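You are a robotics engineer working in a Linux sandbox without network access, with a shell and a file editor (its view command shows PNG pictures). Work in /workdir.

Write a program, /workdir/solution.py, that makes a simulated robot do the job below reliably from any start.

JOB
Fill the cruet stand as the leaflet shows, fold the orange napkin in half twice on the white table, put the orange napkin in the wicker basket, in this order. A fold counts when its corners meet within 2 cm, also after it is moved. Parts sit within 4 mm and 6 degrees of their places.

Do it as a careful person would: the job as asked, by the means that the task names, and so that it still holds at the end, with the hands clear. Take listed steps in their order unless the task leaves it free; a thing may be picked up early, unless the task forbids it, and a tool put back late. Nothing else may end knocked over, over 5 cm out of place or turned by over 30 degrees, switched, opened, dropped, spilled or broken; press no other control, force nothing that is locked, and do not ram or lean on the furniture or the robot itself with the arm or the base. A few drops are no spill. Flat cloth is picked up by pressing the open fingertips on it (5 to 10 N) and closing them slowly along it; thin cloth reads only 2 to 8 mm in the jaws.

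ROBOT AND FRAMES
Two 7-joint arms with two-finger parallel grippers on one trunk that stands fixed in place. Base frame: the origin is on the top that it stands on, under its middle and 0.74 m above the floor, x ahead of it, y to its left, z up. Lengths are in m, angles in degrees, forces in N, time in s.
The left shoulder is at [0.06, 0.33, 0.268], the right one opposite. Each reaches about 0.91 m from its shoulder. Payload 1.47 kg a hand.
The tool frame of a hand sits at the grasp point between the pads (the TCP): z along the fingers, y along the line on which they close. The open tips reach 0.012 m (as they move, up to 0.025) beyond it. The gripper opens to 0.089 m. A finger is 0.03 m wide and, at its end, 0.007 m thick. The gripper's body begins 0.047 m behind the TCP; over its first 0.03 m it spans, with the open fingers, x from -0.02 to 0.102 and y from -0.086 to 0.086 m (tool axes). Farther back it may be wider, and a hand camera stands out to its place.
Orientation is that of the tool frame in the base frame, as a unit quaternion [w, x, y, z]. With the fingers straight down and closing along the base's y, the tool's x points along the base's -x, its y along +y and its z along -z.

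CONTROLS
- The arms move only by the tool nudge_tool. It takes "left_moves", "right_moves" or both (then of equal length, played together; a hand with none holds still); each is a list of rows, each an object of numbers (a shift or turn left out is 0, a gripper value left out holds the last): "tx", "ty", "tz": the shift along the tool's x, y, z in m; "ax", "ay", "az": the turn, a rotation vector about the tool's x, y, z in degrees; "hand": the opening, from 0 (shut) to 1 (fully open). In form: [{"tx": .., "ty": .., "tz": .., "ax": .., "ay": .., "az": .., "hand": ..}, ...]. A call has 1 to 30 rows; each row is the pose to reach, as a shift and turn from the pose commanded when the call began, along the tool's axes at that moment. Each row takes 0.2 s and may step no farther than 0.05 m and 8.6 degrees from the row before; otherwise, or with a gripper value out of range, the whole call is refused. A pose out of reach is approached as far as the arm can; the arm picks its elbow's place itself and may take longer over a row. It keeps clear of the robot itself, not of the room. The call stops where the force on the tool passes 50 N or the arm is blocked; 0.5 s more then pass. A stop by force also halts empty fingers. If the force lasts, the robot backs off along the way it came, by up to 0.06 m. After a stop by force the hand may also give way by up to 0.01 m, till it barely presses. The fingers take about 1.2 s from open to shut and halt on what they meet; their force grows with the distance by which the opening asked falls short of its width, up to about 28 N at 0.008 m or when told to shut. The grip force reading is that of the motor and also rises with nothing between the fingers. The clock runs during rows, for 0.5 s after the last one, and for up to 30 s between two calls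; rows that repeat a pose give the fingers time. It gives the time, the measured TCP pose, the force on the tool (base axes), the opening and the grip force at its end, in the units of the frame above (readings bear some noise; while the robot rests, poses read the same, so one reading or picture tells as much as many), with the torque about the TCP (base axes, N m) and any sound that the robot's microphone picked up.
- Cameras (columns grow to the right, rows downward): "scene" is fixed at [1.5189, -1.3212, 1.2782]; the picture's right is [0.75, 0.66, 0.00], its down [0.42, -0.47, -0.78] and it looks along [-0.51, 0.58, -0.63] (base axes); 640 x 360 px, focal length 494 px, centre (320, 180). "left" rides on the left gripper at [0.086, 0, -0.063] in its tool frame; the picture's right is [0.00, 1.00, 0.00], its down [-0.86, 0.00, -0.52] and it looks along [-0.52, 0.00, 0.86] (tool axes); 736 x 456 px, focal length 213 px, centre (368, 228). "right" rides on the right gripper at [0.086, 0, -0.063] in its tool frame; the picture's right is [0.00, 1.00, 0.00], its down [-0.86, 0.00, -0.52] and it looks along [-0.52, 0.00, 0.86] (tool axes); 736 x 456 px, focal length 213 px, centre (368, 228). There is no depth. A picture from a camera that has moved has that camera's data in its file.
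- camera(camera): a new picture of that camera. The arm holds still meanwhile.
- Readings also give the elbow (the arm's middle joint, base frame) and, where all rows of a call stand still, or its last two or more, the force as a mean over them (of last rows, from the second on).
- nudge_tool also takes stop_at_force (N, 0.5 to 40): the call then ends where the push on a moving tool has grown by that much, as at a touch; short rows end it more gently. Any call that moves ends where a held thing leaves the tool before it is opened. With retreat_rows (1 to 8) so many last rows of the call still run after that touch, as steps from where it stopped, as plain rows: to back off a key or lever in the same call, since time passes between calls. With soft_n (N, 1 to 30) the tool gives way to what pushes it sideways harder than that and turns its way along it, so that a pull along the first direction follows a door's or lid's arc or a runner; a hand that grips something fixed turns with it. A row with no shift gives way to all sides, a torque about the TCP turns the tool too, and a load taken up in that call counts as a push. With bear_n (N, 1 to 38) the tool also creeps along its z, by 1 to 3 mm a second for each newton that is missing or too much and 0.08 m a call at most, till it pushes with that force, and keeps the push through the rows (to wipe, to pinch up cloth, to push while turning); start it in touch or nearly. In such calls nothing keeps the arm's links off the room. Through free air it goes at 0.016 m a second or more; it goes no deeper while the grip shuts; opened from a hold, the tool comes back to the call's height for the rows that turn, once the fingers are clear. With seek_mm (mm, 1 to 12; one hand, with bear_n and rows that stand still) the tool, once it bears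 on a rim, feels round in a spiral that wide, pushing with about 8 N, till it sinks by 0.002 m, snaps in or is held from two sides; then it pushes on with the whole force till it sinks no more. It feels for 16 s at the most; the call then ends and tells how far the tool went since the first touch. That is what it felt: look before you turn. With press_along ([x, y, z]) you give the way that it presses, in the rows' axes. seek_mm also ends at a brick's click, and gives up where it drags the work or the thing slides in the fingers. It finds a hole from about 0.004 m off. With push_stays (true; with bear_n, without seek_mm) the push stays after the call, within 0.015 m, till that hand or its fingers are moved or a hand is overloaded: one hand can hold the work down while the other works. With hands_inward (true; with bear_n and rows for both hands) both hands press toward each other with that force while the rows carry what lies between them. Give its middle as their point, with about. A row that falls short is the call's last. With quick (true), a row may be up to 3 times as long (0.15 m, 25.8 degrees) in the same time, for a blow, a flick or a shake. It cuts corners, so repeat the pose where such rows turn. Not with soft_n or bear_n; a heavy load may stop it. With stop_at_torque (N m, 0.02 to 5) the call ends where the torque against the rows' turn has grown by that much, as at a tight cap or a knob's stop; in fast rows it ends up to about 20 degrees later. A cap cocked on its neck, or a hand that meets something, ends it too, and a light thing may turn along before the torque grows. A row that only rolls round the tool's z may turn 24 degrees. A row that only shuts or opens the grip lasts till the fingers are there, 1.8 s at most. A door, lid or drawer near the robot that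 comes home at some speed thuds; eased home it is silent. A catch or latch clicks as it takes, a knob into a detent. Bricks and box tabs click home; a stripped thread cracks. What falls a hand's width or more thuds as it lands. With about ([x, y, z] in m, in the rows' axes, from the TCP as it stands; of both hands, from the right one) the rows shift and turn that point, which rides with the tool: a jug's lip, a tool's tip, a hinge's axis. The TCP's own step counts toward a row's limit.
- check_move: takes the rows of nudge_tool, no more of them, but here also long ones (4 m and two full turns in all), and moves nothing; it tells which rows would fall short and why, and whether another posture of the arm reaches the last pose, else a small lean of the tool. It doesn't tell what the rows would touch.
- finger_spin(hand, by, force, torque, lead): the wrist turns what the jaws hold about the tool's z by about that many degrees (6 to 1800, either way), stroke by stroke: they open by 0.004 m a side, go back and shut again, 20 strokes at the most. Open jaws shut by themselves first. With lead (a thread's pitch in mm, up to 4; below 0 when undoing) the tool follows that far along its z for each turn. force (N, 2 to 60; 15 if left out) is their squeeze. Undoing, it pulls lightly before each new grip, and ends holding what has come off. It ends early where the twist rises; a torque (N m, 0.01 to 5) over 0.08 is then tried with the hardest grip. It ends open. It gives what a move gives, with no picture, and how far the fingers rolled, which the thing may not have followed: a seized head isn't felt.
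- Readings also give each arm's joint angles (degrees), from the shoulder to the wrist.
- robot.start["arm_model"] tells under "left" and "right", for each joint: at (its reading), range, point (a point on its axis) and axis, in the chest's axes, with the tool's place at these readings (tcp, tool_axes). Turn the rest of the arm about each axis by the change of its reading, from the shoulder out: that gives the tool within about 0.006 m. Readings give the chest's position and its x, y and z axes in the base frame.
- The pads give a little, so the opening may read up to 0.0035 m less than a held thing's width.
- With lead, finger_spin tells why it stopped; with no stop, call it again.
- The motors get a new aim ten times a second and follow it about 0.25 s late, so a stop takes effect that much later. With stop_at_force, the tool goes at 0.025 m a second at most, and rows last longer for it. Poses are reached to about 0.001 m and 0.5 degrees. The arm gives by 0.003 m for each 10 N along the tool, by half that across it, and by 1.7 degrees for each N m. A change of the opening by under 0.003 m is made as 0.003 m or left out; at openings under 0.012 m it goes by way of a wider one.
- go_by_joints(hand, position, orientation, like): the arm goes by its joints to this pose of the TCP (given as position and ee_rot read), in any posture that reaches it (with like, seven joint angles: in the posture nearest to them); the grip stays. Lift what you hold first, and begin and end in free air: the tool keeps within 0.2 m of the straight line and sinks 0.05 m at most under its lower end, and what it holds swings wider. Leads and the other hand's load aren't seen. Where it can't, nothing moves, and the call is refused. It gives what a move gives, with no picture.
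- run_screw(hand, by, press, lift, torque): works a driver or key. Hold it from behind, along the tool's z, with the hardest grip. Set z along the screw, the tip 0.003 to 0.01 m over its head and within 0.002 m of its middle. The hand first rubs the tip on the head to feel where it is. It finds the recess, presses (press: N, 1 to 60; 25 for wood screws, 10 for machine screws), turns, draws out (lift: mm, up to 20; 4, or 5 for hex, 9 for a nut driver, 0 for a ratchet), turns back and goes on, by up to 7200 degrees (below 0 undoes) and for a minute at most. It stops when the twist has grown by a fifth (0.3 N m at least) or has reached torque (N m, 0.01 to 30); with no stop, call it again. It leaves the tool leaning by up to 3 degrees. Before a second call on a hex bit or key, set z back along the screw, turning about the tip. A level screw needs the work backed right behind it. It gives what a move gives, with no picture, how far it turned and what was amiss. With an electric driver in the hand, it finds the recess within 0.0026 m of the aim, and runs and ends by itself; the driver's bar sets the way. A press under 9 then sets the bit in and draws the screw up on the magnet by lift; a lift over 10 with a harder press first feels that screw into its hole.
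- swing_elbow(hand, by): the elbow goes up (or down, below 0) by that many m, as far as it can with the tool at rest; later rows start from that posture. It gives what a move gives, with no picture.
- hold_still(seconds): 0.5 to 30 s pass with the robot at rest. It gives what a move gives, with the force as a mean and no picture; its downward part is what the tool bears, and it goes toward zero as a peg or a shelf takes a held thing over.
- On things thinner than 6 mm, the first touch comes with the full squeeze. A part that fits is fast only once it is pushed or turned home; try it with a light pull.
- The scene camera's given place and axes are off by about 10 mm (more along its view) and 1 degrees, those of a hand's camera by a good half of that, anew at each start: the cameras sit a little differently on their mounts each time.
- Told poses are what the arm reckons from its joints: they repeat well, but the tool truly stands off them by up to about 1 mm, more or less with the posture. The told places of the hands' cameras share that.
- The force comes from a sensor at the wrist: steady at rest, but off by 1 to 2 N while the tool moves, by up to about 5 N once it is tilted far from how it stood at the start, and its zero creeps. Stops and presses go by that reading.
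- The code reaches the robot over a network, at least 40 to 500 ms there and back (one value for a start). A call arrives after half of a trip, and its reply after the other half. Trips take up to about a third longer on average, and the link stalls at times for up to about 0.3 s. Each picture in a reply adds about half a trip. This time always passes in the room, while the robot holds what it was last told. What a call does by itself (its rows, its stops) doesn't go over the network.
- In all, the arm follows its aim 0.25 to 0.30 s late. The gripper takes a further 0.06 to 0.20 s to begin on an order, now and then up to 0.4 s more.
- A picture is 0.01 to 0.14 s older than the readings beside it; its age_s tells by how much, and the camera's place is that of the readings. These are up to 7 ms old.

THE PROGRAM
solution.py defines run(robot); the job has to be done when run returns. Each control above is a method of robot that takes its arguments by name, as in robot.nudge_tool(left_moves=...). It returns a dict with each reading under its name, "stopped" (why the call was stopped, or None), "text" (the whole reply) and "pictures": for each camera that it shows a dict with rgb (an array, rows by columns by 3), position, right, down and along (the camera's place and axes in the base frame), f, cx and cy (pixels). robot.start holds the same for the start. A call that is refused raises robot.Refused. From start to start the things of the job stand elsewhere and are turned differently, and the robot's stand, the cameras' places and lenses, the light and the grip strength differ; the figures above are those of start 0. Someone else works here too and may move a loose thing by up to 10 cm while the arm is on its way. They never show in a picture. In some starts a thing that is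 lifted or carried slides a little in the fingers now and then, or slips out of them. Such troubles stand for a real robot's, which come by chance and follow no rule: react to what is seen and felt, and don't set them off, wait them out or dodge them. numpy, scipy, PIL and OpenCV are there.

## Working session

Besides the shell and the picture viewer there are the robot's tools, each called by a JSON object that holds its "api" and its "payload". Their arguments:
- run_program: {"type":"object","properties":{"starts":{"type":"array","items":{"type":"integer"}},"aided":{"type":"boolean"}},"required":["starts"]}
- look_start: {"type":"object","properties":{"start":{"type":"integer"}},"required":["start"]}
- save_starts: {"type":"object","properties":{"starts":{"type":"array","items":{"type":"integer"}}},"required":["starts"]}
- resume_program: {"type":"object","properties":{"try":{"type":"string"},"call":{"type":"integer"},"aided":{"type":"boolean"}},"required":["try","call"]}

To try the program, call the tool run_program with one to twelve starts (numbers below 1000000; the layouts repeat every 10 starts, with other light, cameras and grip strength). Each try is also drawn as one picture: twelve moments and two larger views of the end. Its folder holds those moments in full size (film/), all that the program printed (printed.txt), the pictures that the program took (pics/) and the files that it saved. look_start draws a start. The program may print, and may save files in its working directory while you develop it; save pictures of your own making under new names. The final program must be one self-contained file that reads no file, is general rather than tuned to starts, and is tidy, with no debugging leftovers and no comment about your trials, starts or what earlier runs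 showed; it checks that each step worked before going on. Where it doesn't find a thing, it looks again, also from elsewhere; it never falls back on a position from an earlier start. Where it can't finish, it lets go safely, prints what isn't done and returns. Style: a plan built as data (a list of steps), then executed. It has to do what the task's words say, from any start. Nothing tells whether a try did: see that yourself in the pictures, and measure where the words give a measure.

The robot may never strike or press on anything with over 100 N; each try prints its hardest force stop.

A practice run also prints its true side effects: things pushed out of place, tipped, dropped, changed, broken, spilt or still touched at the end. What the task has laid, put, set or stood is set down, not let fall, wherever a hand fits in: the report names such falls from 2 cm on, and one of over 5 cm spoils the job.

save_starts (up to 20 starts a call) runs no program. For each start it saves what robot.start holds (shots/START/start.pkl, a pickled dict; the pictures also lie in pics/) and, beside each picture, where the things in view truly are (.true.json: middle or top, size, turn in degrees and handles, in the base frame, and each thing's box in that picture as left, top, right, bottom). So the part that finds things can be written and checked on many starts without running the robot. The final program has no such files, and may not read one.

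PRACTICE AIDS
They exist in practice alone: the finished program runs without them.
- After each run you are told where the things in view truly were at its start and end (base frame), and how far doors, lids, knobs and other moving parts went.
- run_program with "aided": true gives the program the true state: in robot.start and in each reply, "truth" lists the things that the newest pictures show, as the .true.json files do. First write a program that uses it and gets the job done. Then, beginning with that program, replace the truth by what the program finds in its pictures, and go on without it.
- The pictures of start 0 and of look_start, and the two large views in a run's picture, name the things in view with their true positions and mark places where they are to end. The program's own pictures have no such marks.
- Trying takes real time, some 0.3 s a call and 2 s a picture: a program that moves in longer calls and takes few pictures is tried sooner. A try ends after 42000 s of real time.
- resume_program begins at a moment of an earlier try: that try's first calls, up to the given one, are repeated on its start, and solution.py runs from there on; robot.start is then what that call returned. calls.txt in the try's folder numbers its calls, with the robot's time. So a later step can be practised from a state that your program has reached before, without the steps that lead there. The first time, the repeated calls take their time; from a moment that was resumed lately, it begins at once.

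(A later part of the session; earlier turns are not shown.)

{"api": "run_program", "payload": {"starts": [0,1,2,3,4,5,6,7,8,9,12,13], "aided": true}}

```text
start 0: the program ran to its end; ended at 232 s after 123 calls; force stops 0; side effects: none; picture: runs/037_start0/film.png
truly, at the start (base frame, m): cruet stand middle [0.485, -0.145, 0.082], turned 90.0 degrees; table oil bottle middle [0.676, -0.338, 0.068], turned 81.0 degrees; green sauce bottle middle [0.765, -0.353, 0.068], turned 81.0 degrees; table vinegar bottle middle [0.587, -0.323, 0.068], turned 81.0 degrees; table salt shaker middle [0.629, -0.406, 0.037], turned 81.0 degrees; table pepper shaker middle [0.767, -0.429, 0.037], turned 81.0 degrees; table paprika shaker middle [0.56, -0.394, 0.037], turned 81.0 degrees; toothpick holder middle [0.698, -0.418, 0.037], turned 81.0 degrees; orange napkin middle [0.663, 0.375, 0.0], its own corners [[0.838, 0.196, 0.001], [0.839, 0.54, 0.001], [0.497, 0.547, 0.001], [0.496, 0.203, 0.001]], 100% lying open; white table top [0.39, -0.025, 0.0], turned 90.0 degrees; wicker basket inside top [0.7, 0.006, 0.004], turned 94.0 degrees; cruet leaflet middle [0.229, -0.368, 0.133], turned 86.0 degrees
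truly, at the end (base frame, m): cruet stand middle [0.485, -0.145, 0.082], turned 90.0 degrees; table oil bottle middle [0.676, -0.338, 0.068], turned 81.0 degrees; green sauce bottle middle [0.765, -0.353, 0.068], turned 81.0 degrees; table vinegar bottle middle [0.587, -0.323, 0.068], turned 81.0 degrees; table salt shaker middle [0.629, -0.406, 0.037], turned 81.0 degrees; table pepper shaker middle [0.767, -0.429, 0.037], turned 81.0 degrees; table paprika shaker middle [0.56, -0.394, 0.037], turned 81.0 degrees; toothpick holder middle [0.698, -0.418, 0.037], turned 81.0 degrees; orange napkin middle [0.697, -0.008, 0.008], its own corners [[0.783, 0.078, 0.007], [0.773, 0.066, 0.005], [0.777, 0.062, 0.005], [0.776, 0.084, 0.005]], 27% lying open; white table top [0.39, -0.025, 0.0], turned 90.0 degrees; wicker basket inside top [0.7, 0.006, 0.004], turned 94.0 degrees; wicker basket middle [0.7, 0.006, 0.019], turned 94.0 degrees; cruet leaflet middle [0.229, -0.368, 0.133], turned 86.0 degrees; brown cruet tray middle [0.671, -0.37, 0.006], turned 81.0 degrees
truly, parts that move: burger press plunger slides from 0 (shut) to 85 (open) mm: -0 at the start, -0 to -0 on the way, -0 at the end; salad spinner basket turns from 0 (shut) to 360 (open) degrees: -0 at the start, -0 to -0 on the way, -0 at the end; salad spinner lid turns from 0 (shut) to 105 (open) degrees: -0 at the start, -0 to -0 on the way, -0 at the end
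The stand is filled, and the napkin lies folded in the basket.
0.007 0.0 0.045 0.11 o 2.0 2.0  F1 R (-4,6) L (4,-4) | o 4.0  F2 (-4,6) (1,-18) (-3,-15) MAX 24 z 31 | o 3.2  pinched (-7,0) (12,-14) (7,-14) MAX 23 z 33 | down (-6,7) (-5,-15) (-9,-11) MAX 22 z 40 | BASKET (-7,6) (-6,-16) (-10,-12) MAX 22 z 35 |

start 1: the program ran to its end; ended at 293 s after 138 calls; force stops 0; side effects: none; picture: runs/037_start1/film.png
truly, at the start (base frame, m): cruet stand middle [0.485, -0.045, 0.082], turned 90.0 degrees; table oil bottle middle [0.684, -0.261, 0.068], turned 88.0 degrees; green sauce bottle middle [0.774, -0.265, 0.068], turned 88.0 degrees; table vinegar bottle middle [0.594, -0.257, 0.068], turned 88.0 degrees; table salt shaker middle [0.646, -0.334, 0.037], turned 88.0 degrees; table pepper shaker middle [0.785, -0.34, 0.037], turned 88.0 degrees; table paprika shaker middle [0.576, -0.331, 0.037], turned 88.0 degrees; toothpick holder middle [0.716, -0.337, 0.037], turned 88.0 degrees; orange napkin middle [0.612, 0.437, 0.0], its own corners [[0.8, 0.272, 0.001], [0.774, 0.615, 0.001], [0.433, 0.595, 0.001], [0.459, 0.252, 0.001]], 100% lying open; white table top [0.39, 0.075, 0.0], turned 90.0 degrees; wicker basket inside top [0.693, 0.087, 0.004], turned 91.0 degrees; cruet leaflet middle [0.27, -0.297, 0.133], turned 90.0 degrees
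truly, at the end (base frame, m): cruet stand middle [0.485, -0.045, 0.082], turned 90.0 degrees; table oil bottle middle [0.684, -0.261, 0.068], turned 88.0 degrees; green sauce bottle middle [0.774, -0.265, 0.068], turned 88.0 degrees; table vinegar bottle middle [0.594, -0.257, 0.068], turned 88.0 degrees; table salt shaker middle [0.646, -0.334, 0.037], turned 88.0 degrees; table pepper shaker middle [0.785, -0.34, 0.037], turned 88.0 degrees; table paprika shaker middle [0.576, -0.331, 0.037], turned 88.0 degrees; toothpick holder middle [0.716, -0.337, 0.037], turned 88.0 degrees; orange napkin middle [0.681, 0.072, 0.008], its own corners [[0.764, 0.159, 0.007], [0.756, 0.152, 0.005], [0.758, 0.152, 0.006], [0.756, 0.161, 0.006]], 26% lying open; white table top [0.39, 0.075, 0.0], turned 90.0 degrees; wicker basket inside top [0.693, 0.087, 0.004], turned 91.0 degrees; wicker basket middle [0.693, 0.087, 0.019], turned 91.0 degrees; cruet leaflet middle [0.27, -0.297, 0.133], turned 90.0 degrees; brown cruet tray middle [0.682, -0.294, 0.006], turned 88.0 degrees
truly, parts that move: burger press plunger slides from 0 (shut) to 85 (open) mm: -0 at the start, -0 to -0 on the way, -0 at the end; salad spinner basket turns from 0 (shut) to 360 (open) degrees: -0 at the start, -0 to -0 on the way, -0 at the end; salad spinner lid turns from 0 (shut) to 105 (open) degrees: -0 at the start, -0 to -0 on the way, -0 at the end
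The stand is filled, and the napkin lies folded in the basket.
0.005 -0.002 0.036 0.11 o 2.1 2.1  F1 R (-2,6) L (3,1) | o 3.8  F2 (-1,4) (-1,-10) (-4,-11) MAX 15 z 29 | o 3.5  pinched (-3,-1) (6,-12) (5,-15) MAX 16 z 30 | down (-7,2) (-5,-7) (-7,-7) MAX 10 z 38 | BASKET (-8,2) (-6,-7) (-8,-7) MAX 10 z 33 |

start 2: the program ran to its end; ended at 264 s after 130 calls; force stops 0; side effects: none; picture: runs/037_start2/film.png
truly, at the start (base frame, m): cruet stand middle [0.485, -0.249, 0.082], turned 91.0 degrees; table oil bottle middle [0.639, -0.441, 0.068], turned 93.0 degrees; green sauce bottle middle [0.729, -0.436, 0.068], turned 93.0 degrees; table vinegar bottle middle [0.549, -0.446, 0.068], turned 93.0 degrees; table salt shaker middle [0.608, -0.518, 0.037], turned 93.0 degrees; table pepper shaker middle [0.748, -0.51, 0.037], turned 93.0 degrees; table paprika shaker middle [0.538, -0.521, 0.037], turned 93.0 degrees; toothpick holder middle [0.678, -0.514, 0.037], turned 93.0 degrees; orange napkin middle [0.619, 0.246, 0.0], its own corners [[0.805, 0.078, 0.001], [0.784, 0.421, 0.001], [0.442, 0.407, 0.001], [0.463, 0.064, 0.001]], 100% lying open; white table top [0.39, -0.125, 0.0], turned 90.0 degrees; wicker basket inside top [0.699, -0.117, 0.004], turned 88.0 degrees; cruet leaflet middle [0.239, -0.46, 0.133], turned 93.0 degrees; wicker basket middle [0.699, -0.117, 0.019], turned 88.0 degrees
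truly, at the end (base frame, m): cruet stand middle [0.485, -0.249, 0.082], turned 91.0 degrees; table oil bottle middle [0.639, -0.441, 0.068], turned 93.0 degrees; green sauce bottle middle [0.729, -0.436, 0.068], turned 93.0 degrees; table vinegar bottle middle [0.549, -0.446, 0.068], turned 93.0 degrees; table salt shaker middle [0.608, -0.518, 0.037], turned 93.0 degrees; table pepper shaker middle [0.748, -0.51, 0.037], turned 93.0 degrees; table paprika shaker middle [0.538, -0.521, 0.037], turned 93.0 degrees; toothpick holder middle [0.678, -0.514, 0.037], turned 93.0 degrees; orange napkin middle [0.68, -0.117, 0.008], its own corners [[0.744, -0.021, 0.009], [0.75, -0.028, 0.005], [0.749, -0.03, 0.006], [0.737, -0.017, 0.006]], 26% lying open; white table top [0.39, -0.125, 0.0], turned 90.0 degrees; wicker basket inside top [0.699, -0.117, 0.004], turned 88.0 degrees; wicker basket middle [0.699, -0.117, 0.019], turned 88.0 degrees; brown cruet tray middle [0.641, -0.474, 0.006], turned 93.0 degrees; cruet leaflet middle [0.239, -0.46, 0.133], turned 92.0 degrees
truly, parts that move: burger press plunger slides from 0 (shut) to 85 (open) mm: -0 at the start, -0 to -0 on the way, -0 at the end; salad spinner basket turns from 0 (shut) to 360 (open) degrees: -0 at the start, -0 to -0 on the way, -0 at the end; salad spinner lid turns from 0 (shut) to 105 (open) degrees: -0 at the start, -0 to -0 on the way, -0 at the end
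The stand is filled, and the napkin lies folded in the basket.
0.007 0.0 0.045 0.085 o 1.9 1.9  F1 R (-7,6) L (2,-1) | o 4.3  F2 (-10,7) (6,-14) (4,-13) MAX 26 z 28 | o 3.6  pinched (-12,-1) (12,-9) (11,-9) MAX 25 z 30 | down (-7,4) (5,-9) (7,-6) MAX 17 z 43 | BASKET (-7,4) (5,-9) (6,-7) MAX 17 z 41 |

start 3: the program ran to its end; ended at 282 s after 162 calls; force stops 0; side effects: none; picture: runs/037_start3/film.png
truly, at the start (base frame, m): cruet stand middle [0.466, 0.052, 0.082], turned 91.0 degrees; table oil bottle middle [0.665, -0.168, 0.068], turned 87.0 degrees; green sauce bottle middle [0.755, -0.174, 0.068], turned 87.0 degrees; table vinegar bottle middle [0.575, -0.163, 0.068], turned 87.0 degrees; table salt shaker middle [0.626, -0.241, 0.037], turned 87.0 degrees; table pepper shaker middle [0.766, -0.249, 0.037], turned 87.0 degrees; table paprika shaker middle [0.556, -0.237, 0.037], turned 87.0 degrees; toothpick holder middle [0.696, -0.245, 0.037], turned 87.0 degrees; orange napkin middle [0.645, 0.561, 0.0], its own corners [[0.838, 0.402, 0.001], [0.802, 0.743, 0.001], [0.461, 0.714, 0.001], [0.497, 0.372, 0.001]], 100% lying open; white table top [0.39, 0.175, 0.0], turned 90.0 degrees; wicker basket inside top [0.71, 0.126, 0.004], turned 93.0 degrees
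truly, at the end (base frame, m): cruet stand middle [0.466, 0.052, 0.082], turned 91.0 degrees; table oil bottle middle [0.665, -0.168, 0.068], turned 87.0 degrees; green sauce bottle middle [0.755, -0.174, 0.068], turned 87.0 degrees; table vinegar bottle middle [0.575, -0.163, 0.068], turned 87.0 degrees; table salt shaker middle [0.626, -0.241, 0.037], turned 87.0 degrees; table pepper shaker middle [0.766, -0.249, 0.037], turned 87.0 degrees; table paprika shaker middle [0.556, -0.237, 0.037], turned 87.0 degrees; toothpick holder middle [0.696, -0.245, 0.037], turned 87.0 degrees; orange napkin middle [0.439, 0.435, 0.003], its own corners [[0.51, 0.255, 0.001], [0.522, 0.599, 0.001], [0.519, 0.603, 0.002], [0.513, 0.262, 0.008]], 51% lying open; white table top [0.39, 0.175, 0.0], turned 90.0 degrees; wicker basket inside top [0.71, 0.126, 0.004], turned 93.0 degrees; cruet leaflet middle [0.258, -0.163, 0.133], turned 97.0 degrees; brown cruet tray middle [0.663, -0.201, 0.006], turned 87.0 degrees
truly, parts that move: burger press plunger slides from 0 (shut) to 85 (open) mm: -0 at the start, -0 to -0 on the way, -0 at the end; salad spinner basket turns from 0 (shut) to 360 (open) degrees: -0 at the start, -0 to -0 on the way, -0 at the end; salad spinner lid turns from 0 (shut) to 105 (open) degrees: -0 at the start, -0 to -0 on the way, -0 at the end
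Could not fold the napkin in half again: the napkin's end could not be picked up
Not done: fold the napkin in half again; put the napkin in the basket
0.005 -0.002 0.045 0.11 o 2.3 2.3  F1 R (1,10) L (-3,5) | o 8.6 BAD o 2.3 BAD o 2.7 BAD o 2.3 BAD F2 (3,7,7) (9,348) (12,344) MAX 348 z 26 |

start 4: the program ran to its end; ended at 279 s after 162 calls; force stops 0; side effects: none; picture: runs/037_start4/film.png
truly, at the start (base frame, m): cruet stand middle [0.485, 0.005, 0.082], turned 90.0 degrees; table oil bottle middle [0.636, -0.18, 0.068], turned 98.0 degrees; green sauce bottle middle [0.725, -0.168, 0.068], turned 98.0 degrees; table vinegar bottle middle [0.547, -0.192, 0.068], turned 98.0 degrees; table salt shaker middle [0.611, -0.259, 0.037], turned 98.0 degrees; table pepper shaker middle [0.75, -0.241, 0.037], turned 98.0 degrees; table paprika shaker middle [0.542, -0.269, 0.037], turned 98.0 degrees; toothpick holder middle [0.68, -0.25, 0.037], turned 98.0 degrees; orange napkin middle [0.647, 0.527, 0.0], its own corners [[0.813, 0.339, 0.001], [0.831, 0.683, 0.001], [0.49, 0.707, 0.001], [0.472, 0.363, 0.001]], 100% lying open; white table top [0.39, 0.125, 0.0], turned 90.0 degrees; wicker basket inside top [0.699, 0.159, 0.004], turned 95.0 degrees; cruet leaflet middle [0.252, -0.215, 0.133], turned 87.0 degrees
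truly, at the end (base frame, m): cruet stand middle [0.485, 0.005, 0.082], turned 90.0 degrees; table oil bottle middle [0.636, -0.18, 0.068], turned 98.0 degrees; green sauce bottle middle [0.725, -0.168, 0.068], turned 98.0 degrees; table vinegar bottle middle [0.547, -0.192, 0.068], turned 98.0 degrees; table salt shaker middle [0.611, -0.259, 0.037], turned 98.0 degrees; table pepper shaker middle [0.75, -0.241, 0.037], turned 98.0 degrees; table paprika shaker middle [0.542, -0.269, 0.037], turned 98.0 degrees; toothpick holder middle [0.68, -0.25, 0.037], turned 98.0 degrees; orange napkin middle [0.671, 0.162, 0.009], its own corners [[0.718, 0.266, 0.008], [0.716, 0.268, 0.005], [0.716, 0.263, 0.006], [0.707, 0.269, 0.007]], 26% lying open; white table top [0.39, 0.125, 0.0], turned 90.0 degrees; wicker basket inside top [0.699, 0.159, 0.004], turned 95.0 degrees; wicker basket middle [0.699, 0.159, 0.019], turned 95.0 degrees; cruet leaflet middle [0.252, -0.215, 0.133], turned 87.0 degrees; brown cruet tray middle [0.64, -0.213, 0.006], turned 98.0 degrees
truly, parts that move: burger press plunger slides from 0 (shut) to 85 (open) mm: -0 at the start, -0 to -0 on the way, -0 at the end; salad spinner basket turns from 0 (shut) to 360 (open) degrees: -0 at the start, -0 to -0 on the way, -0 at the end; salad spinner lid turns from 0 (shut) to 105 (open) degrees: -0 at the start, -0 to -0 on the way, -0 at the end
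The stand is filled, and the napkin lies folded in the basket.
0.007 0.0 0.036 0.11 o 2.5 2.0  F1 R (-11,4,7) L (2,-5) | o 3.5 BAD o 4.0  F2 (-12,7,-9) (-4,-12,-9) (-5,-8,-9) MAX 20 z 31 | o 2.7 BAD pinched (-13,-5,-9) (7,-12,-9) (3,-10,-9) MAX 21 z 32 | o 3.5  pinched (-12,-6,-7) (7,-13,-7) (3,-11,-7) MAX 20 z 31 | down (-11,2) (-2,-3) (-2,2) MAX 11 z 37 | BASKET (-11,3) (-2,-3) (-2,2) MAX 11 z 40 |

start 5: the program ran to its end; ended at 416 s after 229 calls; force stops 0; side effects: none; picture: runs/037_start5/film.png
truly, at the start (base frame, m): cruet stand middle [0.485, -0.095, 0.082], turned 90.0 degrees; table oil bottle middle [0.651, -0.292, 0.068], turned 80.0 degrees; green sauce bottle middle [0.739, -0.307, 0.068], turned 80.0 degrees; table vinegar bottle middle [0.562, -0.276, 0.068], turned 80.0 degrees; table salt shaker middle [0.603, -0.36, 0.037], turned 80.0 degrees; table pepper shaker middle [0.741, -0.384, 0.037], turned 80.0 degrees; table paprika shaker middle [0.534, -0.348, 0.037], turned 80.0 degrees; toothpick holder middle [0.672, -0.372, 0.037], turned 80.0 degrees; orange napkin middle [0.665, 0.389, 0.0], its own corners [[0.834, 0.204, 0.001], [0.846, 0.547, 0.001], [0.505, 0.567, 0.001], [0.492, 0.223, 0.001]], 100% lying open; white table top [0.39, 0.025, 0.0], turned 90.0 degrees; wicker basket inside top [0.706, -0.007, 0.004], turned 98.0 degrees; cruet leaflet middle [0.249, -0.325, 0.133], turned 100.0 degrees
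truly, at the end (base frame, m): cruet stand middle [0.485, -0.095, 0.082], turned 90.0 degrees; table oil bottle middle [0.651, -0.292, 0.068], turned 80.0 degrees; green sauce bottle middle [0.739, -0.307, 0.068], turned 80.0 degrees; table vinegar bottle middle [0.562, -0.276, 0.068], turned 80.0 degrees; table salt shaker middle [0.603, -0.36, 0.037], turned 80.0 degrees; table pepper shaker middle [0.741, -0.384, 0.037], turned 80.0 degrees; table paprika shaker middle [0.534, -0.348, 0.037], turned 80.0 degrees; toothpick holder middle [0.672, -0.372, 0.037], turned 80.0 degrees; orange napkin middle [0.699, -0.024, 0.008], its own corners [[0.761, 0.067, 0.009], [0.766, 0.07, 0.005], [0.761, 0.068, 0.006], [0.751, 0.08, 0.009]], 27% lying open; white table top [0.39, 0.025, 0.0], turned 90.0 degrees; wicker basket inside top [0.706, -0.007, 0.004], turned 98.0 degrees; wicker basket middle [0.706, -0.007, 0.019], turned 98.0 degrees; cruet leaflet middle [0.249, -0.325, 0.133], turned 100.0 degrees; brown cruet tray middle [0.645, -0.324, 0.006], turned 80.0 degrees
truly, parts that move: burger press plunger slides from 0 (shut) to 85 (open) mm: -0 at the start, -0 to -0 on the way, -0 at the end; salad spinner basket turns from 0 (shut) to 360 (open) degrees: -0 at the start, -0 to -0 on the way, -0 at the end; salad spinner lid turns from 0 (shut) to 105 (open) degrees: -0 at the start, -0 to -0 on the way, -0 at the end; salad spinner crank turns from 0 (shut) to 360 (open) degrees: -0 at the start, -0 to -0 on the way, -0 at the end
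The stand is filled, and the napkin lies folded in the basket.
0.005 -0.002 0.045 0.085 o 1.9 1.9  F1 R (-2,9) L (-1,3) | o 11.2 BAD o 9.6 BAD o 4.0  F2 (-6,8) (2,-6) (4,-9) MAX 19 z 28 | o 2.9 BAD pinched (-8,1) (7,-4) (10,-4) MAX 18 z 28 | o 2.9 BAD pinched (-9,0) (6,-5) (9,-6) MAX 18 z 28 | o 4.0  pinched (-8,0) (7,-4) (10,-5) MAX 18 z 29 | down (-10,13) (0,2) (5,3) MAX 18 z 45 | BASKET (-10,13) (0,1) (5,3) MAX 18 z 36 |

start 6: the program ran to its end; ended at 271 s after 126 calls; force stops 0; side effects: none; picture: runs/037_start6/film.png
truly, at the start (base frame, m): cruet stand middle [0.485, -0.145, 0.082], turned 90.0 degrees; table oil bottle middle [0.662, -0.338, 0.068], turned 80.0 degrees; green sauce bottle middle [0.75, -0.353, 0.068], turned 80.0 degrees; table vinegar bottle middle [0.573, -0.323, 0.068], turned 80.0 degrees; table salt shaker middle [0.615, -0.406, 0.037], turned 80.0 degrees; table pepper shaker middle [0.753, -0.429, 0.037], turned 80.0 degrees; table paprika shaker middle [0.546, -0.395, 0.037], turned 80.0 degrees; toothpick holder middle [0.684, -0.418, 0.037], turned 80.0 degrees; orange napkin middle [0.582, 0.348, 0.0], its own corners [[0.793, 0.213, 0.001], [0.716, 0.548, 0.001], [0.381, 0.478, 0.001], [0.458, 0.143, 0.001]], 100% lying open; white table top [0.39, -0.025, 0.0], turned 90.0 degrees; wicker basket inside top [0.693, -0.042, 0.004], turned 92.0 degrees; cruet leaflet middle [0.254, -0.394, 0.133], turned 90.0 degrees
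truly, at the end (base frame, m): cruet stand middle [0.485, -0.145, 0.082], turned 90.0 degrees; table oil bottle middle [0.662, -0.338, 0.068], turned 80.0 degrees; green sauce bottle middle [0.75, -0.353, 0.068], turned 80.0 degrees; table vinegar bottle middle [0.573, -0.323, 0.068], turned 80.0 degrees; table salt shaker middle [0.615, -0.406, 0.037], turned 80.0 degrees; table pepper shaker middle [0.753, -0.429, 0.037], turned 80.0 degrees; table paprika shaker middle [0.546, -0.395, 0.037], turned 80.0 degrees; toothpick holder middle [0.684, -0.418, 0.037], turned 80.0 degrees; orange napkin middle [0.689, -0.05, 0.009], its own corners [[0.763, 0.039, 0.007], [0.766, 0.031, 0.005], [0.766, 0.027, 0.006], [0.755, 0.043, 0.007]], 26% lying open; white table top [0.39, -0.025, 0.0], turned 90.0 degrees; wicker basket inside top [0.693, -0.042, 0.004], turned 92.0 degrees; wicker basket middle [0.693, -0.042, 0.019], turned 92.0 degrees; cruet leaflet middle [0.254, -0.394, 0.133], turned 90.0 degrees; brown cruet tray middle [0.656, -0.371, 0.006], turned 80.0 degrees
truly, parts that move: burger press plunger slides from 0 (shut) to 85 (open) mm: -0 at the start, -0 to -0 on the way, -0 at the end; salad spinner basket turns from 0 (shut) to 360 (open) degrees: -0 at the start, -0 to -0 on the way, -0 at the end; salad spinner lid turns from 0 (shut) to 105 (open) degrees: -0 at the start, -0 to -0 on the way, -0 at the end; salad spinner crank turns from 0 (shut) to 360 (open) degrees: -0 at the start, -0 to -0 on the way, -0 at the end
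The stand is filled, and the napkin lies folded in the basket.
0.007 0.0 0.045 0.11 o 2.4 2.4  F1 R (-10,6,8) L (1,-4) | o 7.7  F2 (-8,3) (5,-15) (5,-12) MAX 22 z 33 | o 4.0  pinched (-8,-3) (14,-8) (11,-6) MAX 22 z 34 | down (-8,4) (3,-12) (4,-8) MAX 19 z 44 | BASKET (-8,4) (3,-12) (3,-8) MAX 19 z 36 |

start 7: the program ran to its end; ended at 232 s after 123 calls; force stops 0; side effects: none; picture: runs/037_start7/film.png
truly, at the start (base frame, m): cruet stand middle [0.485, -0.145, 0.082], turned 90.0 degrees; table oil bottle middle [0.654, -0.334, 0.068], turned 94.0 degrees; green sauce bottle middle [0.744, -0.328, 0.068], turned 94.0 degrees; table vinegar bottle middle [0.565, -0.341, 0.068], turned 94.0 degrees; table salt shaker middle [0.625, -0.412, 0.037], turned 94.0 degrees; table pepper shaker middle [0.764, -0.402, 0.037], turned 94.0 degrees; table paprika shaker middle [0.555, -0.416, 0.037], turned 94.0 degrees; toothpick holder middle [0.694, -0.407, 0.037], turned 94.0 degrees; orange napkin middle [0.653, 0.349, 0.0], its own corners [[0.836, 0.179, 0.001], [0.821, 0.522, 0.001], [0.479, 0.513, 0.001], [0.494, 0.17, 0.001]], 100% lying open; white table top [0.39, -0.025, 0.0], turned 90.0 degrees; wicker basket inside top [0.694, -0.009, 0.004], turned 88.0 degrees
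truly, at the end (base frame, m): cruet stand middle [0.485, -0.145, 0.082], turned 90.0 degrees; table oil bottle middle [0.654, -0.334, 0.068], turned 94.0 degrees; green sauce bottle middle [0.744, -0.328, 0.068], turned 94.0 degrees; table vinegar bottle middle [0.565, -0.341, 0.068], turned 94.0 degrees; table salt shaker middle [0.625, -0.412, 0.037], turned 94.0 degrees; table pepper shaker middle [0.764, -0.402, 0.037], turned 94.0 degrees; table paprika shaker middle [0.555, -0.416, 0.037], turned 94.0 degrees; toothpick holder middle [0.694, -0.407, 0.037], turned 94.0 degrees; orange napkin middle [0.698, -0.037, 0.008], its own corners [[0.806, 0.021, 0.005], [0.797, 0.01, 0.005], [0.793, 0.014, 0.005], [0.792, 0.034, 0.005]], 27% lying open; white table top [0.39, -0.025, 0.0], turned 90.0 degrees; wicker basket inside top [0.694, -0.009, 0.004], turned 88.0 degrees; wicker basket middle [0.694, -0.009, 0.019], turned 88.0 degrees; brown cruet tray middle [0.657, -0.367, 0.006], turned 94.0 degrees; cruet leaflet middle [0.227, -0.361, 0.133], turned 92.0 degrees
truly, parts that move: burger press plunger slides from 0 (shut) to 85 (open) mm: -0 at the start, -0 to -0 on the way, -0 at the end; salad spinner lid turns from 0 (shut) to 105 (open) degrees: -0 at the start, -0 to -0 on the way, -0 at the end; salad spinner basket turns from 0 (shut) to 360 (open) degrees: -0 at the start, -0 to -0 on the way, -0 at the end; salad spinner crank turns from 0 (shut) to 360 (open) degrees: -0 at the start, -0 to -0 on the way, -0 at the end
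Could not put the napkin in the basket: the napkin does not lie inside the basket
Not done: put the napkin in the basket
0.005 -0.002 0.036 0.11 o 2.4 2.4  F1 R (-8,8) L (-5,1) | o 3.6  F2 (-7,-4) (2,-29) (6,-31) MAX 31 z 35 | o 3.6  pinched (-11,-1) (8,-16) (13,-15) MAX 27 z 35 | down (-14,13) (-13,-7) (-10,-11) MAX 24 z 36 | BASKET (-14,13) (-13,-7) (-9,-11) MAX 24 z 35 |

start 8: the program ran to its end; ended at 325 s after 157 calls; force stops 0; side effects: none; picture: runs/037_start8/film.png
truly, at the start (base frame, m): cruet stand middle [0.472, -0.242, 0.082], turned 89.0 degrees; table oil bottle middle [0.676, -0.435, 0.068], turned 96.0 degrees; green sauce bottle middle [0.765, -0.425, 0.068], turned 96.0 degrees; table vinegar bottle middle [0.586, -0.445, 0.068], turned 96.0 degrees; table salt shaker middle [0.649, -0.514, 0.037], turned 96.0 degrees; table pepper shaker middle [0.788, -0.498, 0.037], turned 96.0 degrees; table paprika shaker middle [0.58, -0.521, 0.037], turned 96.0 degrees; toothpick holder middle [0.719, -0.506, 0.037], turned 96.0 degrees; orange napkin middle [0.638, 0.286, 0.0], its own corners [[0.808, 0.102, 0.001], [0.818, 0.445, 0.001], [0.477, 0.463, 0.001], [0.466, 0.119, 0.001]], 100% lying open; white table top [0.39, -0.125, 0.0], turned 90.0 degrees; wicker basket inside top [0.697, -0.11, 0.004], turned 100.0 degrees; cruet leaflet middle [0.269, -0.472, 0.133], turned 95.0 degrees; wicker basket middle [0.697, -0.11, 0.019], turned 100.0 degrees
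truly, at the end (base frame, m): cruet stand middle [0.472, -0.242, 0.082], turned 89.0 degrees; table oil bottle middle [0.676, -0.435, 0.068], turned 96.0 degrees; green sauce bottle middle [0.765, -0.425, 0.068], turned 96.0 degrees; table vinegar bottle middle [0.586, -0.445, 0.068], turned 96.0 degrees; table salt shaker middle [0.649, -0.514, 0.037], turned 96.0 degrees; table pepper shaker middle [0.788, -0.498, 0.037], turned 96.0 degrees; table paprika shaker middle [0.58, -0.521, 0.037], turned 96.0 degrees; toothpick holder middle [0.719, -0.506, 0.037], turned 96.0 degrees; orange napkin middle [0.702, -0.13, 0.008], its own corners [[0.779, -0.039, 0.005], [0.783, -0.053, 0.005], [0.781, -0.054, 0.006], [0.766, -0.033, 0.005]], 26% lying open; white table top [0.39, -0.125, 0.0], turned 90.0 degrees; wicker basket inside top [0.697, -0.11, 0.004], turned 100.0 degrees; wicker basket middle [0.697, -0.11, 0.019], turned 100.0 degrees; cruet leaflet middle [0.269, -0.472, 0.133], turned 95.0 degrees; brown cruet tray middle [0.679, -0.468, 0.006], turned 96.0 degrees
truly, parts that move: burger press plunger slides from 0 (shut) to 85 (open) mm: -0 at the start, -0 to -0 on the way, -0 at the end; salad spinner basket turns from 0 (shut) to 360 (open) degrees: -0 at the start, -0 to -0 on the way, -0 at the end; salad spinner lid turns from 0 (shut) to 105 (open) degrees: -0 at the start, -0 to -0 on the way, -0 at the end
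The stand is filled, and the napkin lies folded in the basket.
0.007 0.0 0.045 0.085 o 1.9 2.4  F1 R (-15,4,8) L (-1,-4) | o 4.1  F2 (-12,4) (3,-19) (4,-16) MAX 27 z 29 | o 3.2  pinched (-11,-8) (16,-10) (14,-7) MAX 27 z 31 | down (-13,6) (2,-15) (4,-14) MAX 26 z 46 | BASKET (-13,6) (2,-15) (4,-14) MAX 26 z 25 |

start 9: the program ran to its end; ended at 274 s after 166 calls; force stops 0; side effects: none; picture: runs/037_start9/film.png
truly, at the start (base frame, m): cruet stand middle [0.464, -0.236, 0.082], turned 92.0 degrees; table oil bottle middle [0.669, -0.44, 0.068], turned 94.0 degrees; green sauce bottle middle [0.759, -0.433, 0.068], turned 94.0 degrees; table vinegar bottle middle [0.579, -0.446, 0.068], turned 94.0 degrees; table salt shaker middle [0.639, -0.517, 0.037], turned 94.0 degrees; table pepper shaker middle [0.779, -0.507, 0.037], turned 94.0 degrees; table paprika shaker middle [0.57, -0.522, 0.037], turned 94.0 degrees; toothpick holder middle [0.709, -0.512, 0.037], turned 94.0 degrees; orange napkin middle [0.611, 0.243, 0.0], its own corners [[0.772, 0.051, 0.001], [0.798, 0.394, 0.001], [0.458, 0.427, 0.001], [0.432, 0.084, 0.001]], 100% lying open; white table top [0.39, -0.125, 0.0], turned 90.0 degrees; wicker basket inside top [0.706, -0.089, 0.004], turned 88.0 degrees; cruet leaflet middle [0.261, -0.465, 0.133], turned 93.0 degrees
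truly, at the end (base frame, m): cruet stand middle [0.464, -0.236, 0.082], turned 92.0 degrees; table oil bottle middle [0.669, -0.44, 0.068], turned 94.0 degrees; green sauce bottle middle [0.759, -0.433, 0.068], turned 94.0 degrees; table vinegar bottle middle [0.579, -0.446, 0.068], turned 94.0 degrees; table salt shaker middle [0.639, -0.517, 0.037], turned 94.0 degrees; table pepper shaker middle [0.779, -0.507, 0.037], turned 94.0 degrees; table paprika shaker middle [0.57, -0.522, 0.037], turned 94.0 degrees; toothpick holder middle [0.709, -0.512, 0.037], turned 94.0 degrees; orange napkin middle [0.441, 0.131, 0.003], its own corners [[0.507, -0.05, 0.001], [0.526, 0.293, 0.001], [0.523, 0.298, 0.001], [0.513, -0.042, 0.005]], 51% lying open; white table top [0.39, -0.125, 0.0], turned 90.0 degrees; wicker basket inside top [0.706, -0.089, 0.004], turned 88.0 degrees; cruet leaflet middle [0.261, -0.465, 0.133], turned 93.0 degrees; brown cruet tray middle [0.671, -0.473, 0.006], turned 94.0 degrees
truly, parts that move: burger press plunger slides from 0 (shut) to 85 (open) mm: -0 at the start, -0 to -0 on the way, -0 at the end; salad spinner basket turns from 0 (shut) to 360 (open) degrees: -0 at the start, -0 to -0 on the way, -0 at the end; salad spinner lid turns from 0 (shut) to 105 (open) degrees: -0 at the start, -0 to -0 on the way, -0 at the end
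Could not fold the napkin in half again: the napkin's end could not be picked up
Not done: fold the napkin in half again; put the napkin in the basket
0.005 -0.002 0.045 0.11 o 2.4 2.4  F1 R (-2,11,9) L (-4,5) | o 2.4 BAD o 2.7 BAD o 3.2 BAD o 2.7 BAD F2 (6,8) (16,348) (19,343) MAX 348 z 24 |

start 12: the program ran to its end; ended at 255 s after 126 calls; force stops 0; side effects: none; picture: runs/037_start12/film.png
truly, at the start (base frame, m): cruet stand middle [0.485, -0.249, 0.082], turned 91.0 degrees; table oil bottle middle [0.639, -0.441, 0.068], turned 93.0 degrees; green sauce bottle middle [0.729, -0.436, 0.068], turned 93.0 degrees; table vinegar bottle middle [0.549, -0.446, 0.068], turned 93.0 degrees; table salt shaker middle [0.608, -0.518, 0.037], turned 93.0 degrees; table pepper shaker middle [0.748, -0.51, 0.037], turned 93.0 degrees; table paprika shaker middle [0.538, -0.521, 0.037], turned 93.0 degrees; toothpick holder middle [0.678, -0.514, 0.037], turned 93.0 degrees; orange napkin middle [0.619, 0.246, 0.0], its own corners [[0.805, 0.078, 0.001], [0.784, 0.421, 0.001], [0.442, 0.407, 0.001], [0.463, 0.064, 0.001]], 100% lying open; white table top [0.39, -0.125, 0.0], turned 90.0 degrees; wicker basket inside top [0.699, -0.117, 0.004], turned 88.0 degrees; cruet leaflet middle [0.239, -0.46, 0.133], turned 93.0 degrees
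truly, at the end (base frame, m): cruet stand middle [0.485, -0.249, 0.082], turned 91.0 degrees; table oil bottle middle [0.639, -0.441, 0.068], turned 93.0 degrees; green sauce bottle middle [0.729, -0.436, 0.068], turned 93.0 degrees; table vinegar bottle middle [0.549, -0.446, 0.068], turned 93.0 degrees; table salt shaker middle [0.608, -0.518, 0.037], turned 93.0 degrees; table pepper shaker middle [0.748, -0.51, 0.037], turned 93.0 degrees; table paprika shaker middle [0.538, -0.521, 0.037], turned 93.0 degrees; toothpick holder middle [0.678, -0.514, 0.037], turned 93.0 degrees; orange napkin middle [0.683, -0.116, 0.008], its own corners [[0.748, -0.02, 0.007], [0.754, -0.027, 0.005], [0.753, -0.03, 0.006], [0.741, -0.017, 0.006]], 27% lying open; white table top [0.39, -0.125, 0.0], turned 90.0 degrees; wicker basket inside top [0.699, -0.117, 0.004], turned 88.0 degrees; wicker basket middle [0.699, -0.117, 0.019], turned 88.0 degrees; brown cruet tray middle [0.641, -0.474, 0.006], turned 93.0 degrees; cruet leaflet middle [0.239, -0.46, 0.133], turned 93.0 degrees
truly, parts that move: burger press plunger slides from 0 (shut) to 85 (open) mm: -0 at the start, -0 to -0 on the way, -0 at the end; salad spinner lid turns from 0 (shut) to 105 (open) degrees: -0 at the start, -0 to -0 on the way, -0 at the end; salad spinner basket turns from 0 (shut) to 360 (open) degrees: -0 at the start, -0 to -0 on the way, -0 at the end
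The stand is filled, and the napkin lies folded in the basket.
0.007 0.0 0.045 0.11 o 2.0 2.5  F1 R (-8,4) L (2,-3) | o 4.0  F2 (-7,5) (1,-14) (-1,-11) MAX 20 z 31 | o 3.5  pinched (-9,-2) (9,-11) (6,-10) MAX 20 z 30 | down (-7,3) (5,-10) (6,-7) MAX 17 z 45 | BASKET (-7,3) (5,-10) (6,-7) MAX 17 z 37 |

start 13: the program ran to its end; ended at 285 s after 152 calls; force stops 0; side effects: none; picture: runs/037_start13/film.png
truly, at the start (base frame, m): cruet stand middle [0.466, 0.052, 0.082], turned 91.0 degrees; table oil bottle middle [0.665, -0.168, 0.068], turned 87.0 degrees; green sauce bottle middle [0.755, -0.174, 0.068], turned 87.0 degrees; table vinegar bottle middle [0.575, -0.163, 0.068], turned 87.0 degrees; table salt shaker middle [0.626, -0.241, 0.037], turned 87.0 degrees; table pepper shaker middle [0.766, -0.249, 0.037], turned 87.0 degrees; table paprika shaker middle [0.556, -0.237, 0.037], turned 87.0 degrees; toothpick holder middle [0.696, -0.245, 0.037], turned 87.0 degrees; orange napkin middle [0.645, 0.561, 0.0], its own corners [[0.838, 0.402, 0.001], [0.802, 0.743, 0.001], [0.461, 0.714, 0.001], [0.497, 0.372, 0.001]], 100% lying open; white table top [0.39, 0.175, 0.0], turned 90.0 degrees; wicker basket inside top [0.71, 0.126, 0.004], turned 93.0 degrees; cruet leaflet middle [0.258, -0.163, 0.133], turned 97.0 degrees
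truly, at the end (base frame, m): cruet stand middle [0.466, 0.052, 0.082], turned 91.0 degrees; table oil bottle middle [0.665, -0.168, 0.068], turned 87.0 degrees; green sauce bottle middle [0.755, -0.174, 0.068], turned 87.0 degrees; table vinegar bottle middle [0.575, -0.163, 0.068], turned 87.0 degrees; table salt shaker middle [0.626, -0.241, 0.037], turned 87.0 degrees; table pepper shaker middle [0.766, -0.249, 0.037], turned 87.0 degrees; table paprika shaker middle [0.556, -0.237, 0.037], turned 87.0 degrees; toothpick holder middle [0.696, -0.245, 0.037], turned 87.0 degrees; orange napkin middle [0.434, 0.434, 0.004], its own corners [[0.475, 0.275, 0.002], [0.505, 0.593, 0.001], [0.47, 0.599, 0.011], [0.533, 0.271, 0.004]], 49% lying open; white table top [0.39, 0.175, 0.0], turned 90.0 degrees; wicker basket inside top [0.71, 0.126, 0.004], turned 93.0 degrees; cruet leaflet middle [0.258, -0.163, 0.133], turned 97.0 degrees; brown cruet tray middle [0.663, -0.201, 0.006], turned 87.0 degrees
truly, parts that move: burger press plunger slides from 0 (shut) to 85 (open) mm: -0 at the start, -0 to -0 on the way, -0 at the end; salad spinner basket turns from 0 (shut) to 360 (open) degrees: -0 at the start, -0 to -0 on the way, -0 at the end; salad spinner lid turns from 0 (shut) to 105 (open) degrees: -0 at the start, -0 to -0 on the way, -0 at the end
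Could not fold the napkin in half again: the napkin's end could not be picked up
Not done: fold the napkin in half again; put the napkin in the basket
0.005 -0.002 0.036 0.11 o 2.1 2.1  F1 R (28,22) L (-35,6,13) | o 10.4 BAD o 2.9 BAD o 10.4 BAD o 10.8 BAD F2 (58,-4) (-5,324,9) (30,318) MAX 334 z 21 |
```

```bash
cd /workdir; grep -n "fold_once" runs/037_start13/log.txt | cut -c1-330 | sed -n '18,50p'
```

```text
42:38 81.0 fold_once/bring/see/look_down/glide   L8 [0.3475, 0.3915, 0.288] F[0.2, 0.2, -0.3] M[-0.04, 0.01, -0.03] o0.0887 g0.1 J[-6.4, -55.9, -4.0, 155.6, -5.4, 60.3, 5.1]  
43:39 pic v012 left fold_once/bring/see/look_down
45:40 85.4 fold_once/glide   R16 [0.5009, -0.2, 0.3357] F[0.2, -0.5, -0.3] M[0.08, 0.03, -0.01] o0.0887 g0.0 J[51.2, -4.5, -33.2, 103.4, -2.6, 80.5, -71.3]  
46:41 89.6 fold_once/take/poise/glide   L16 [0.2876, 0.5422, 0.2044] F[0.1, 0.1, 0.0] M[-0.01, 0.02, -0.01] o0.0521 g0.0 J[-31.1, -30.7, -11.0, 148.7, -6.1, 61.9, 37.0] R16 [0.2286, 0.3428, 0.2068] F[0.4, -0.1, -0.4] M[0.04, 0.06, 0.01] o0.0521 g0.0 J[79.6, 46.5, -7.0, 53.9, 5.1, 75.4, -1.0]  
47:42 91.4 fold_once/take/poise   L5 [0.2873, 0.5408, 0.0845] F[0.2, 0.5, -0.2] M[-0.07, 0.03, 0.0] o0.0521 g0.0 J[-30.4, -16.3, -13.8, 160.3, -5.3, 35.3, 35.8] R5 [0.2287, 0.3437, 0.0864] F[0.0, -0.2, 0.1] M[0.04, 0.0, 0.0] o0.0521 g0.0 J[80.4, 56.2, -8.2, 55.8, 6.4, 68.4, -1.7]  
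48:43 pic v013 left fold_once/take
49:44 93.6 fold_once/take/_pinch/pinch   L1 [0.2863, 0.5415, 0.0577] F[0.1, 0.3, 0.0] M[-0.04, 0.01, 0.0] o0.0521 g0.1 J[-25.6, -11.3, -19.3, 161.6, -6.1, 28.5, 36.0] R1 [0.2289, 0.3439, 0.0571] F[0.3, -0.4, -0.4] M[0.05, 0.04, -0.01] o0.0521 g0.1 J[80.6, 58.4, -8.1, 56.7, 6.3, 65.5, -1.5]  
50:45 96.0 fold_once/take/_pinch/pinch   L4 [0.288, 0.5412, 0.0308] F[0.2, 0.3, 0.3] M[-0.04, 0.03, -0.01] o0.0521 g0.0 J[-23.9, -4.6, -20.0, 162.0, -2.2, 21.7, 33.4] R4 [0.2273, 0.3438, 0.0294] F[0.2, -0.1, 0.0] M[0.03, 0.03, 0.0] o0.0521 g0.0 J[80.4, 60.0, -7.5, 58.4, 6.5, 61.9, -1.7]  
51:46 97.9 fold_once/take/_pinch/pinch/_level  {'bear_n': 6, 'push_stays': True} L6 [0.2882, 0.542, 0.0244] F[-0.3, -0.1, 5.8] M[-0.03, 0.22, 0.01] o0.0524 g1.4 J[-23.6, -2.8, -20.1, 161.8, -1.3, 20.2, 32.9] R6 [0.2281, 0.3456, 0.0231] F[-0.1, -1.6, 6.0] M[0.07, 0.09, 0.01] o0.0524 g0.9 J[80.2, 60.8, -7.3, 58.1, 6.5, 61.0, -1.7]
52:47 99.5 fold_once/take/_pinch/pinch/_level  {'bear_n': 6, 'push_stays': True} L4 [0.2881, 0.542, 0.0243] F[-0.1, -0.8, 5.5] M[0.01, 0.2, 0.03] o0.0524 g1.3 J[-23.6, -2.8, -20.0, 161.9, -1.7, 20.2, 32.9] R4 [0.2281, 0.3456, 0.0231] F[-0.2, -1.6, 6.1] M[0.06, 0.07, 0.02] o0.0524 g1.8 J[80.2, 60.8, -7.3, 58.1, 6.5, 61.0, -1.7]  
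53:48 101.0 fold_once/take/_pinch/pinch/_level  {'bear_n': 6, 'push_stays': True} L4 [0.2888, 0.542, 0.0244] F[-0.8, -1.1, 7.7] M[0.01, 0.09, 0.01] o0.0524 g0.7 J[-23.5, -2.5, -19.9, 161.4, -1.8, 20.8, 33.1] R4 [0.2281, 0.3456, 0.0231] F[-0.5, -1.4, 6.1] M[0.04, 0.03, 0.01] o0.0524 g1.3 J[80.2, 60.8, -7.3, 58.1, 6.5, 61.0, -1.7]
54:49 104.4 fold_once/take/_pinch/pinch  {'bear_n': 6} L13 [0.3133, 0.5347, 0.0268] F[-0.2, -0.2, 4.5] M[-0.02, 0.09, -0.01] o0.0021 g7.7 J[-21.3, -0.8, -17.9, 158.8, 0.0, 21.8, 35.9] R13 [0.2536, 0.3393, 0.0254] F[0.4, 0.4, 5.6] M[0.0, -0.05, -0.01] o0.0021 g24.8 J[78.5, 60.9, -7.7, 57.7, 5.8, 61.5, -3.2]  
55:50 106.3 fold_once/take/_pinch/pinch   L6 [0.3124, 0.5338, 0.0306] F[0.1, -0.9, -0.4] M[-0.03, 0.06, -0.01] o0.0021 g7.7 J[-21.4, -1.9, -17.9, 158.9, -0.8, 22.8, 36.5] R6 [0.2529, 0.338, 0.0256] F[0.3, 0.7, 0.6] M[0.08, -0.02, 0.0] o0.0021 g24.9 J[78.4, 60.7, -7.6, 57.8, 5.9, 61.8, -3.3]  
58:51 108.2 fold_once/lay_over   L5 [0.3129, 0.5349, 0.0662] F[-0.5, -2.9, -0.2] M[-0.05, 0.05, -0.01] o0.0021 g7.8 J[-22.7, -9.5, -17.3, 157.8, -5.6, 31.3, 40.2] R5 [0.2531, 0.3355, 0.0655] F[1.0, 2.8, -0.3] M[0.1, -0.02, -0.01] o0.0021 g25.1 J[77.8, 56.8, -7.1, 58.1, 6.0, 65.4, -3.3]  
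59:52 110.3 fold_once/lay_over   L7 [0.3705, 0.5199, 0.1665] F[-0.6, -2.9, -0.3] M[-0.06, 0.05, 0.0] o0.0021 g7.7 J[-19.5, -16.1, -11.6, 144.0, -4.2, 51.9, 47.0] R7 [0.3111, 0.3195, 0.1656] F[0.9, 2.6, -0.3] M[0.14, -0.02, 0.0] o0.0021 g24.9 J[71.8, 51.4, -6.4, 51.6, 5.8, 75.4, -8.8]  
60:53 113.0 fold_once/lay_over   L10 [0.5021, 0.4806, 0.0791] F[-0.5, -2.7, -0.2] M[-0.04, 0.04, 0.0] o0.0021 g7.9 J[-13.3, 12.6, -5.5, 128.3, 1.7, 39.2, 55.0] R10 [0.4522, 0.2756, 0.0794] F[0.7, 2.4, -0.1] M[0.11, 0.01, 0.0] o0.0021 g24.6 J[60.2, 57.0, -6.0, 57.0, 6.0, 59.9, -20.6]  
61:54 115.4 fold_once/lay_over   L8 [0.5477, 0.4681, 0.0332] F[-0.5, -2.4, 0.5] M[-0.07, 0.02, 0.0] o0.0021 g6.8 J[-12.0, 24.4, -4.0, 120.1, 3.6, 35.6, 56.5] R8 [0.497, 0.2586, 0.0349] F[0.6, 2.5, 0.0] M[0.07, 0.03, 0.0] o0.0021 g24.7 J[59.5, 54.4, -8.2, 74.3, 8.3, 33.9, -25.6]  
62:55 117.5 fold_once/lay_over/_spread/spread   L7 [0.5622, 0.4659, 0.0332] F[0.1, 0.0, 0.0] M[0.0, 0.02, 0.0] o0.03 g0.1 J[-11.4, 26.3, -3.9, 116.9, 3.6, 36.9, 57.3] R7 [0.5121, 0.2537, 0.035] F[0.1, 0.1, -0.1] M[-0.01, 0.03, -0.02] o0.03 g0.0 J[58.0, 55.6, -8.0, 71.7, 8.4, 35.4, -26.4]  
63:56 120.0 fold_once/lay_over/stroke   L9 [0.5968, 0.4559, 0.0635] F[0.2, 0.1, -0.1] M[0.0, 0.02, -0.01] o0.03 g0.1 J[-9.7, 27.6, -4.0, 108.6, 3.3, 43.8, 59.5] R9 [0.5471, 0.2445, 0.0653] F[0.2, -0.2, -0.3] M[0.04, 0.05, -0.01] o0.03 g0.1 J[54.3, 56.2, -7.2, 65.2, 7.9, 41.2, -28.7]  
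64:57 122.8 fold_once/lay_over   L6 [0.506, 0.4774, 0.1962] F[0.2, 0.0, 0.0] M[0.0, 0.02, 0.0] o0.03 g0.1 J[-11.2, 2.0, -7.1, 120.1, -0.1, 58.0, 57.0] R6 [0.4566, 0.2725, 0.197] F[0.1, -0.1, -0.1] M[0.02, 0.02, 0.0] o0.03 g0.1 J[59.5, 51.4, -6.4, 48.0, 5.5, 72.9, -20.4]  
65:58 124.4 fold_once/_clear_right_hand/rise   R3 [0.4551, 0.2704, 0.2681] F[-0.2, 0.2, -0.5] M[-0.02, -0.03, -0.02] o0.03 g0.1 J[60.0, 42.4, -6.4, 54.0, 4.9, 69.7, -20.5]  
66:59 128.4 fold_once/_clear_right_hand/park/glide   R16 [0.5006, -0.3003, 0.307] F[0.0, -0.1, -0.1] M[0.02, 0.0, 0.0] o0.03 g0.0 J[41.8, -9.0, -35.1, 111.8, -5.5, 75.8, 8.1]  
67:60 130.3 fold_once/see/look_down/rise   L2 [0.5053, 0.4785, 0.2053] F[0.1, 0.0, 0.3] M[0.01, 0.03, -0.01] o0.03 g0.1 J[-11.2, 1.4, -7.1, 119.2, -0.2, 59.5, 56.9]  
68:61 134.3 fold_once/see/look_down/glide   L16 [0.434, 0.3769, 0.2476] F[-0.1, 0.1, 0.0] M[-0.02, -0.04, -0.03] o0.0887 g0.0 J[-0.5, -34.2, -6.2, 151.1, -5.8, 42.6, 4.4]  
69:62 pic v014 left fold_once/see/look_down
```

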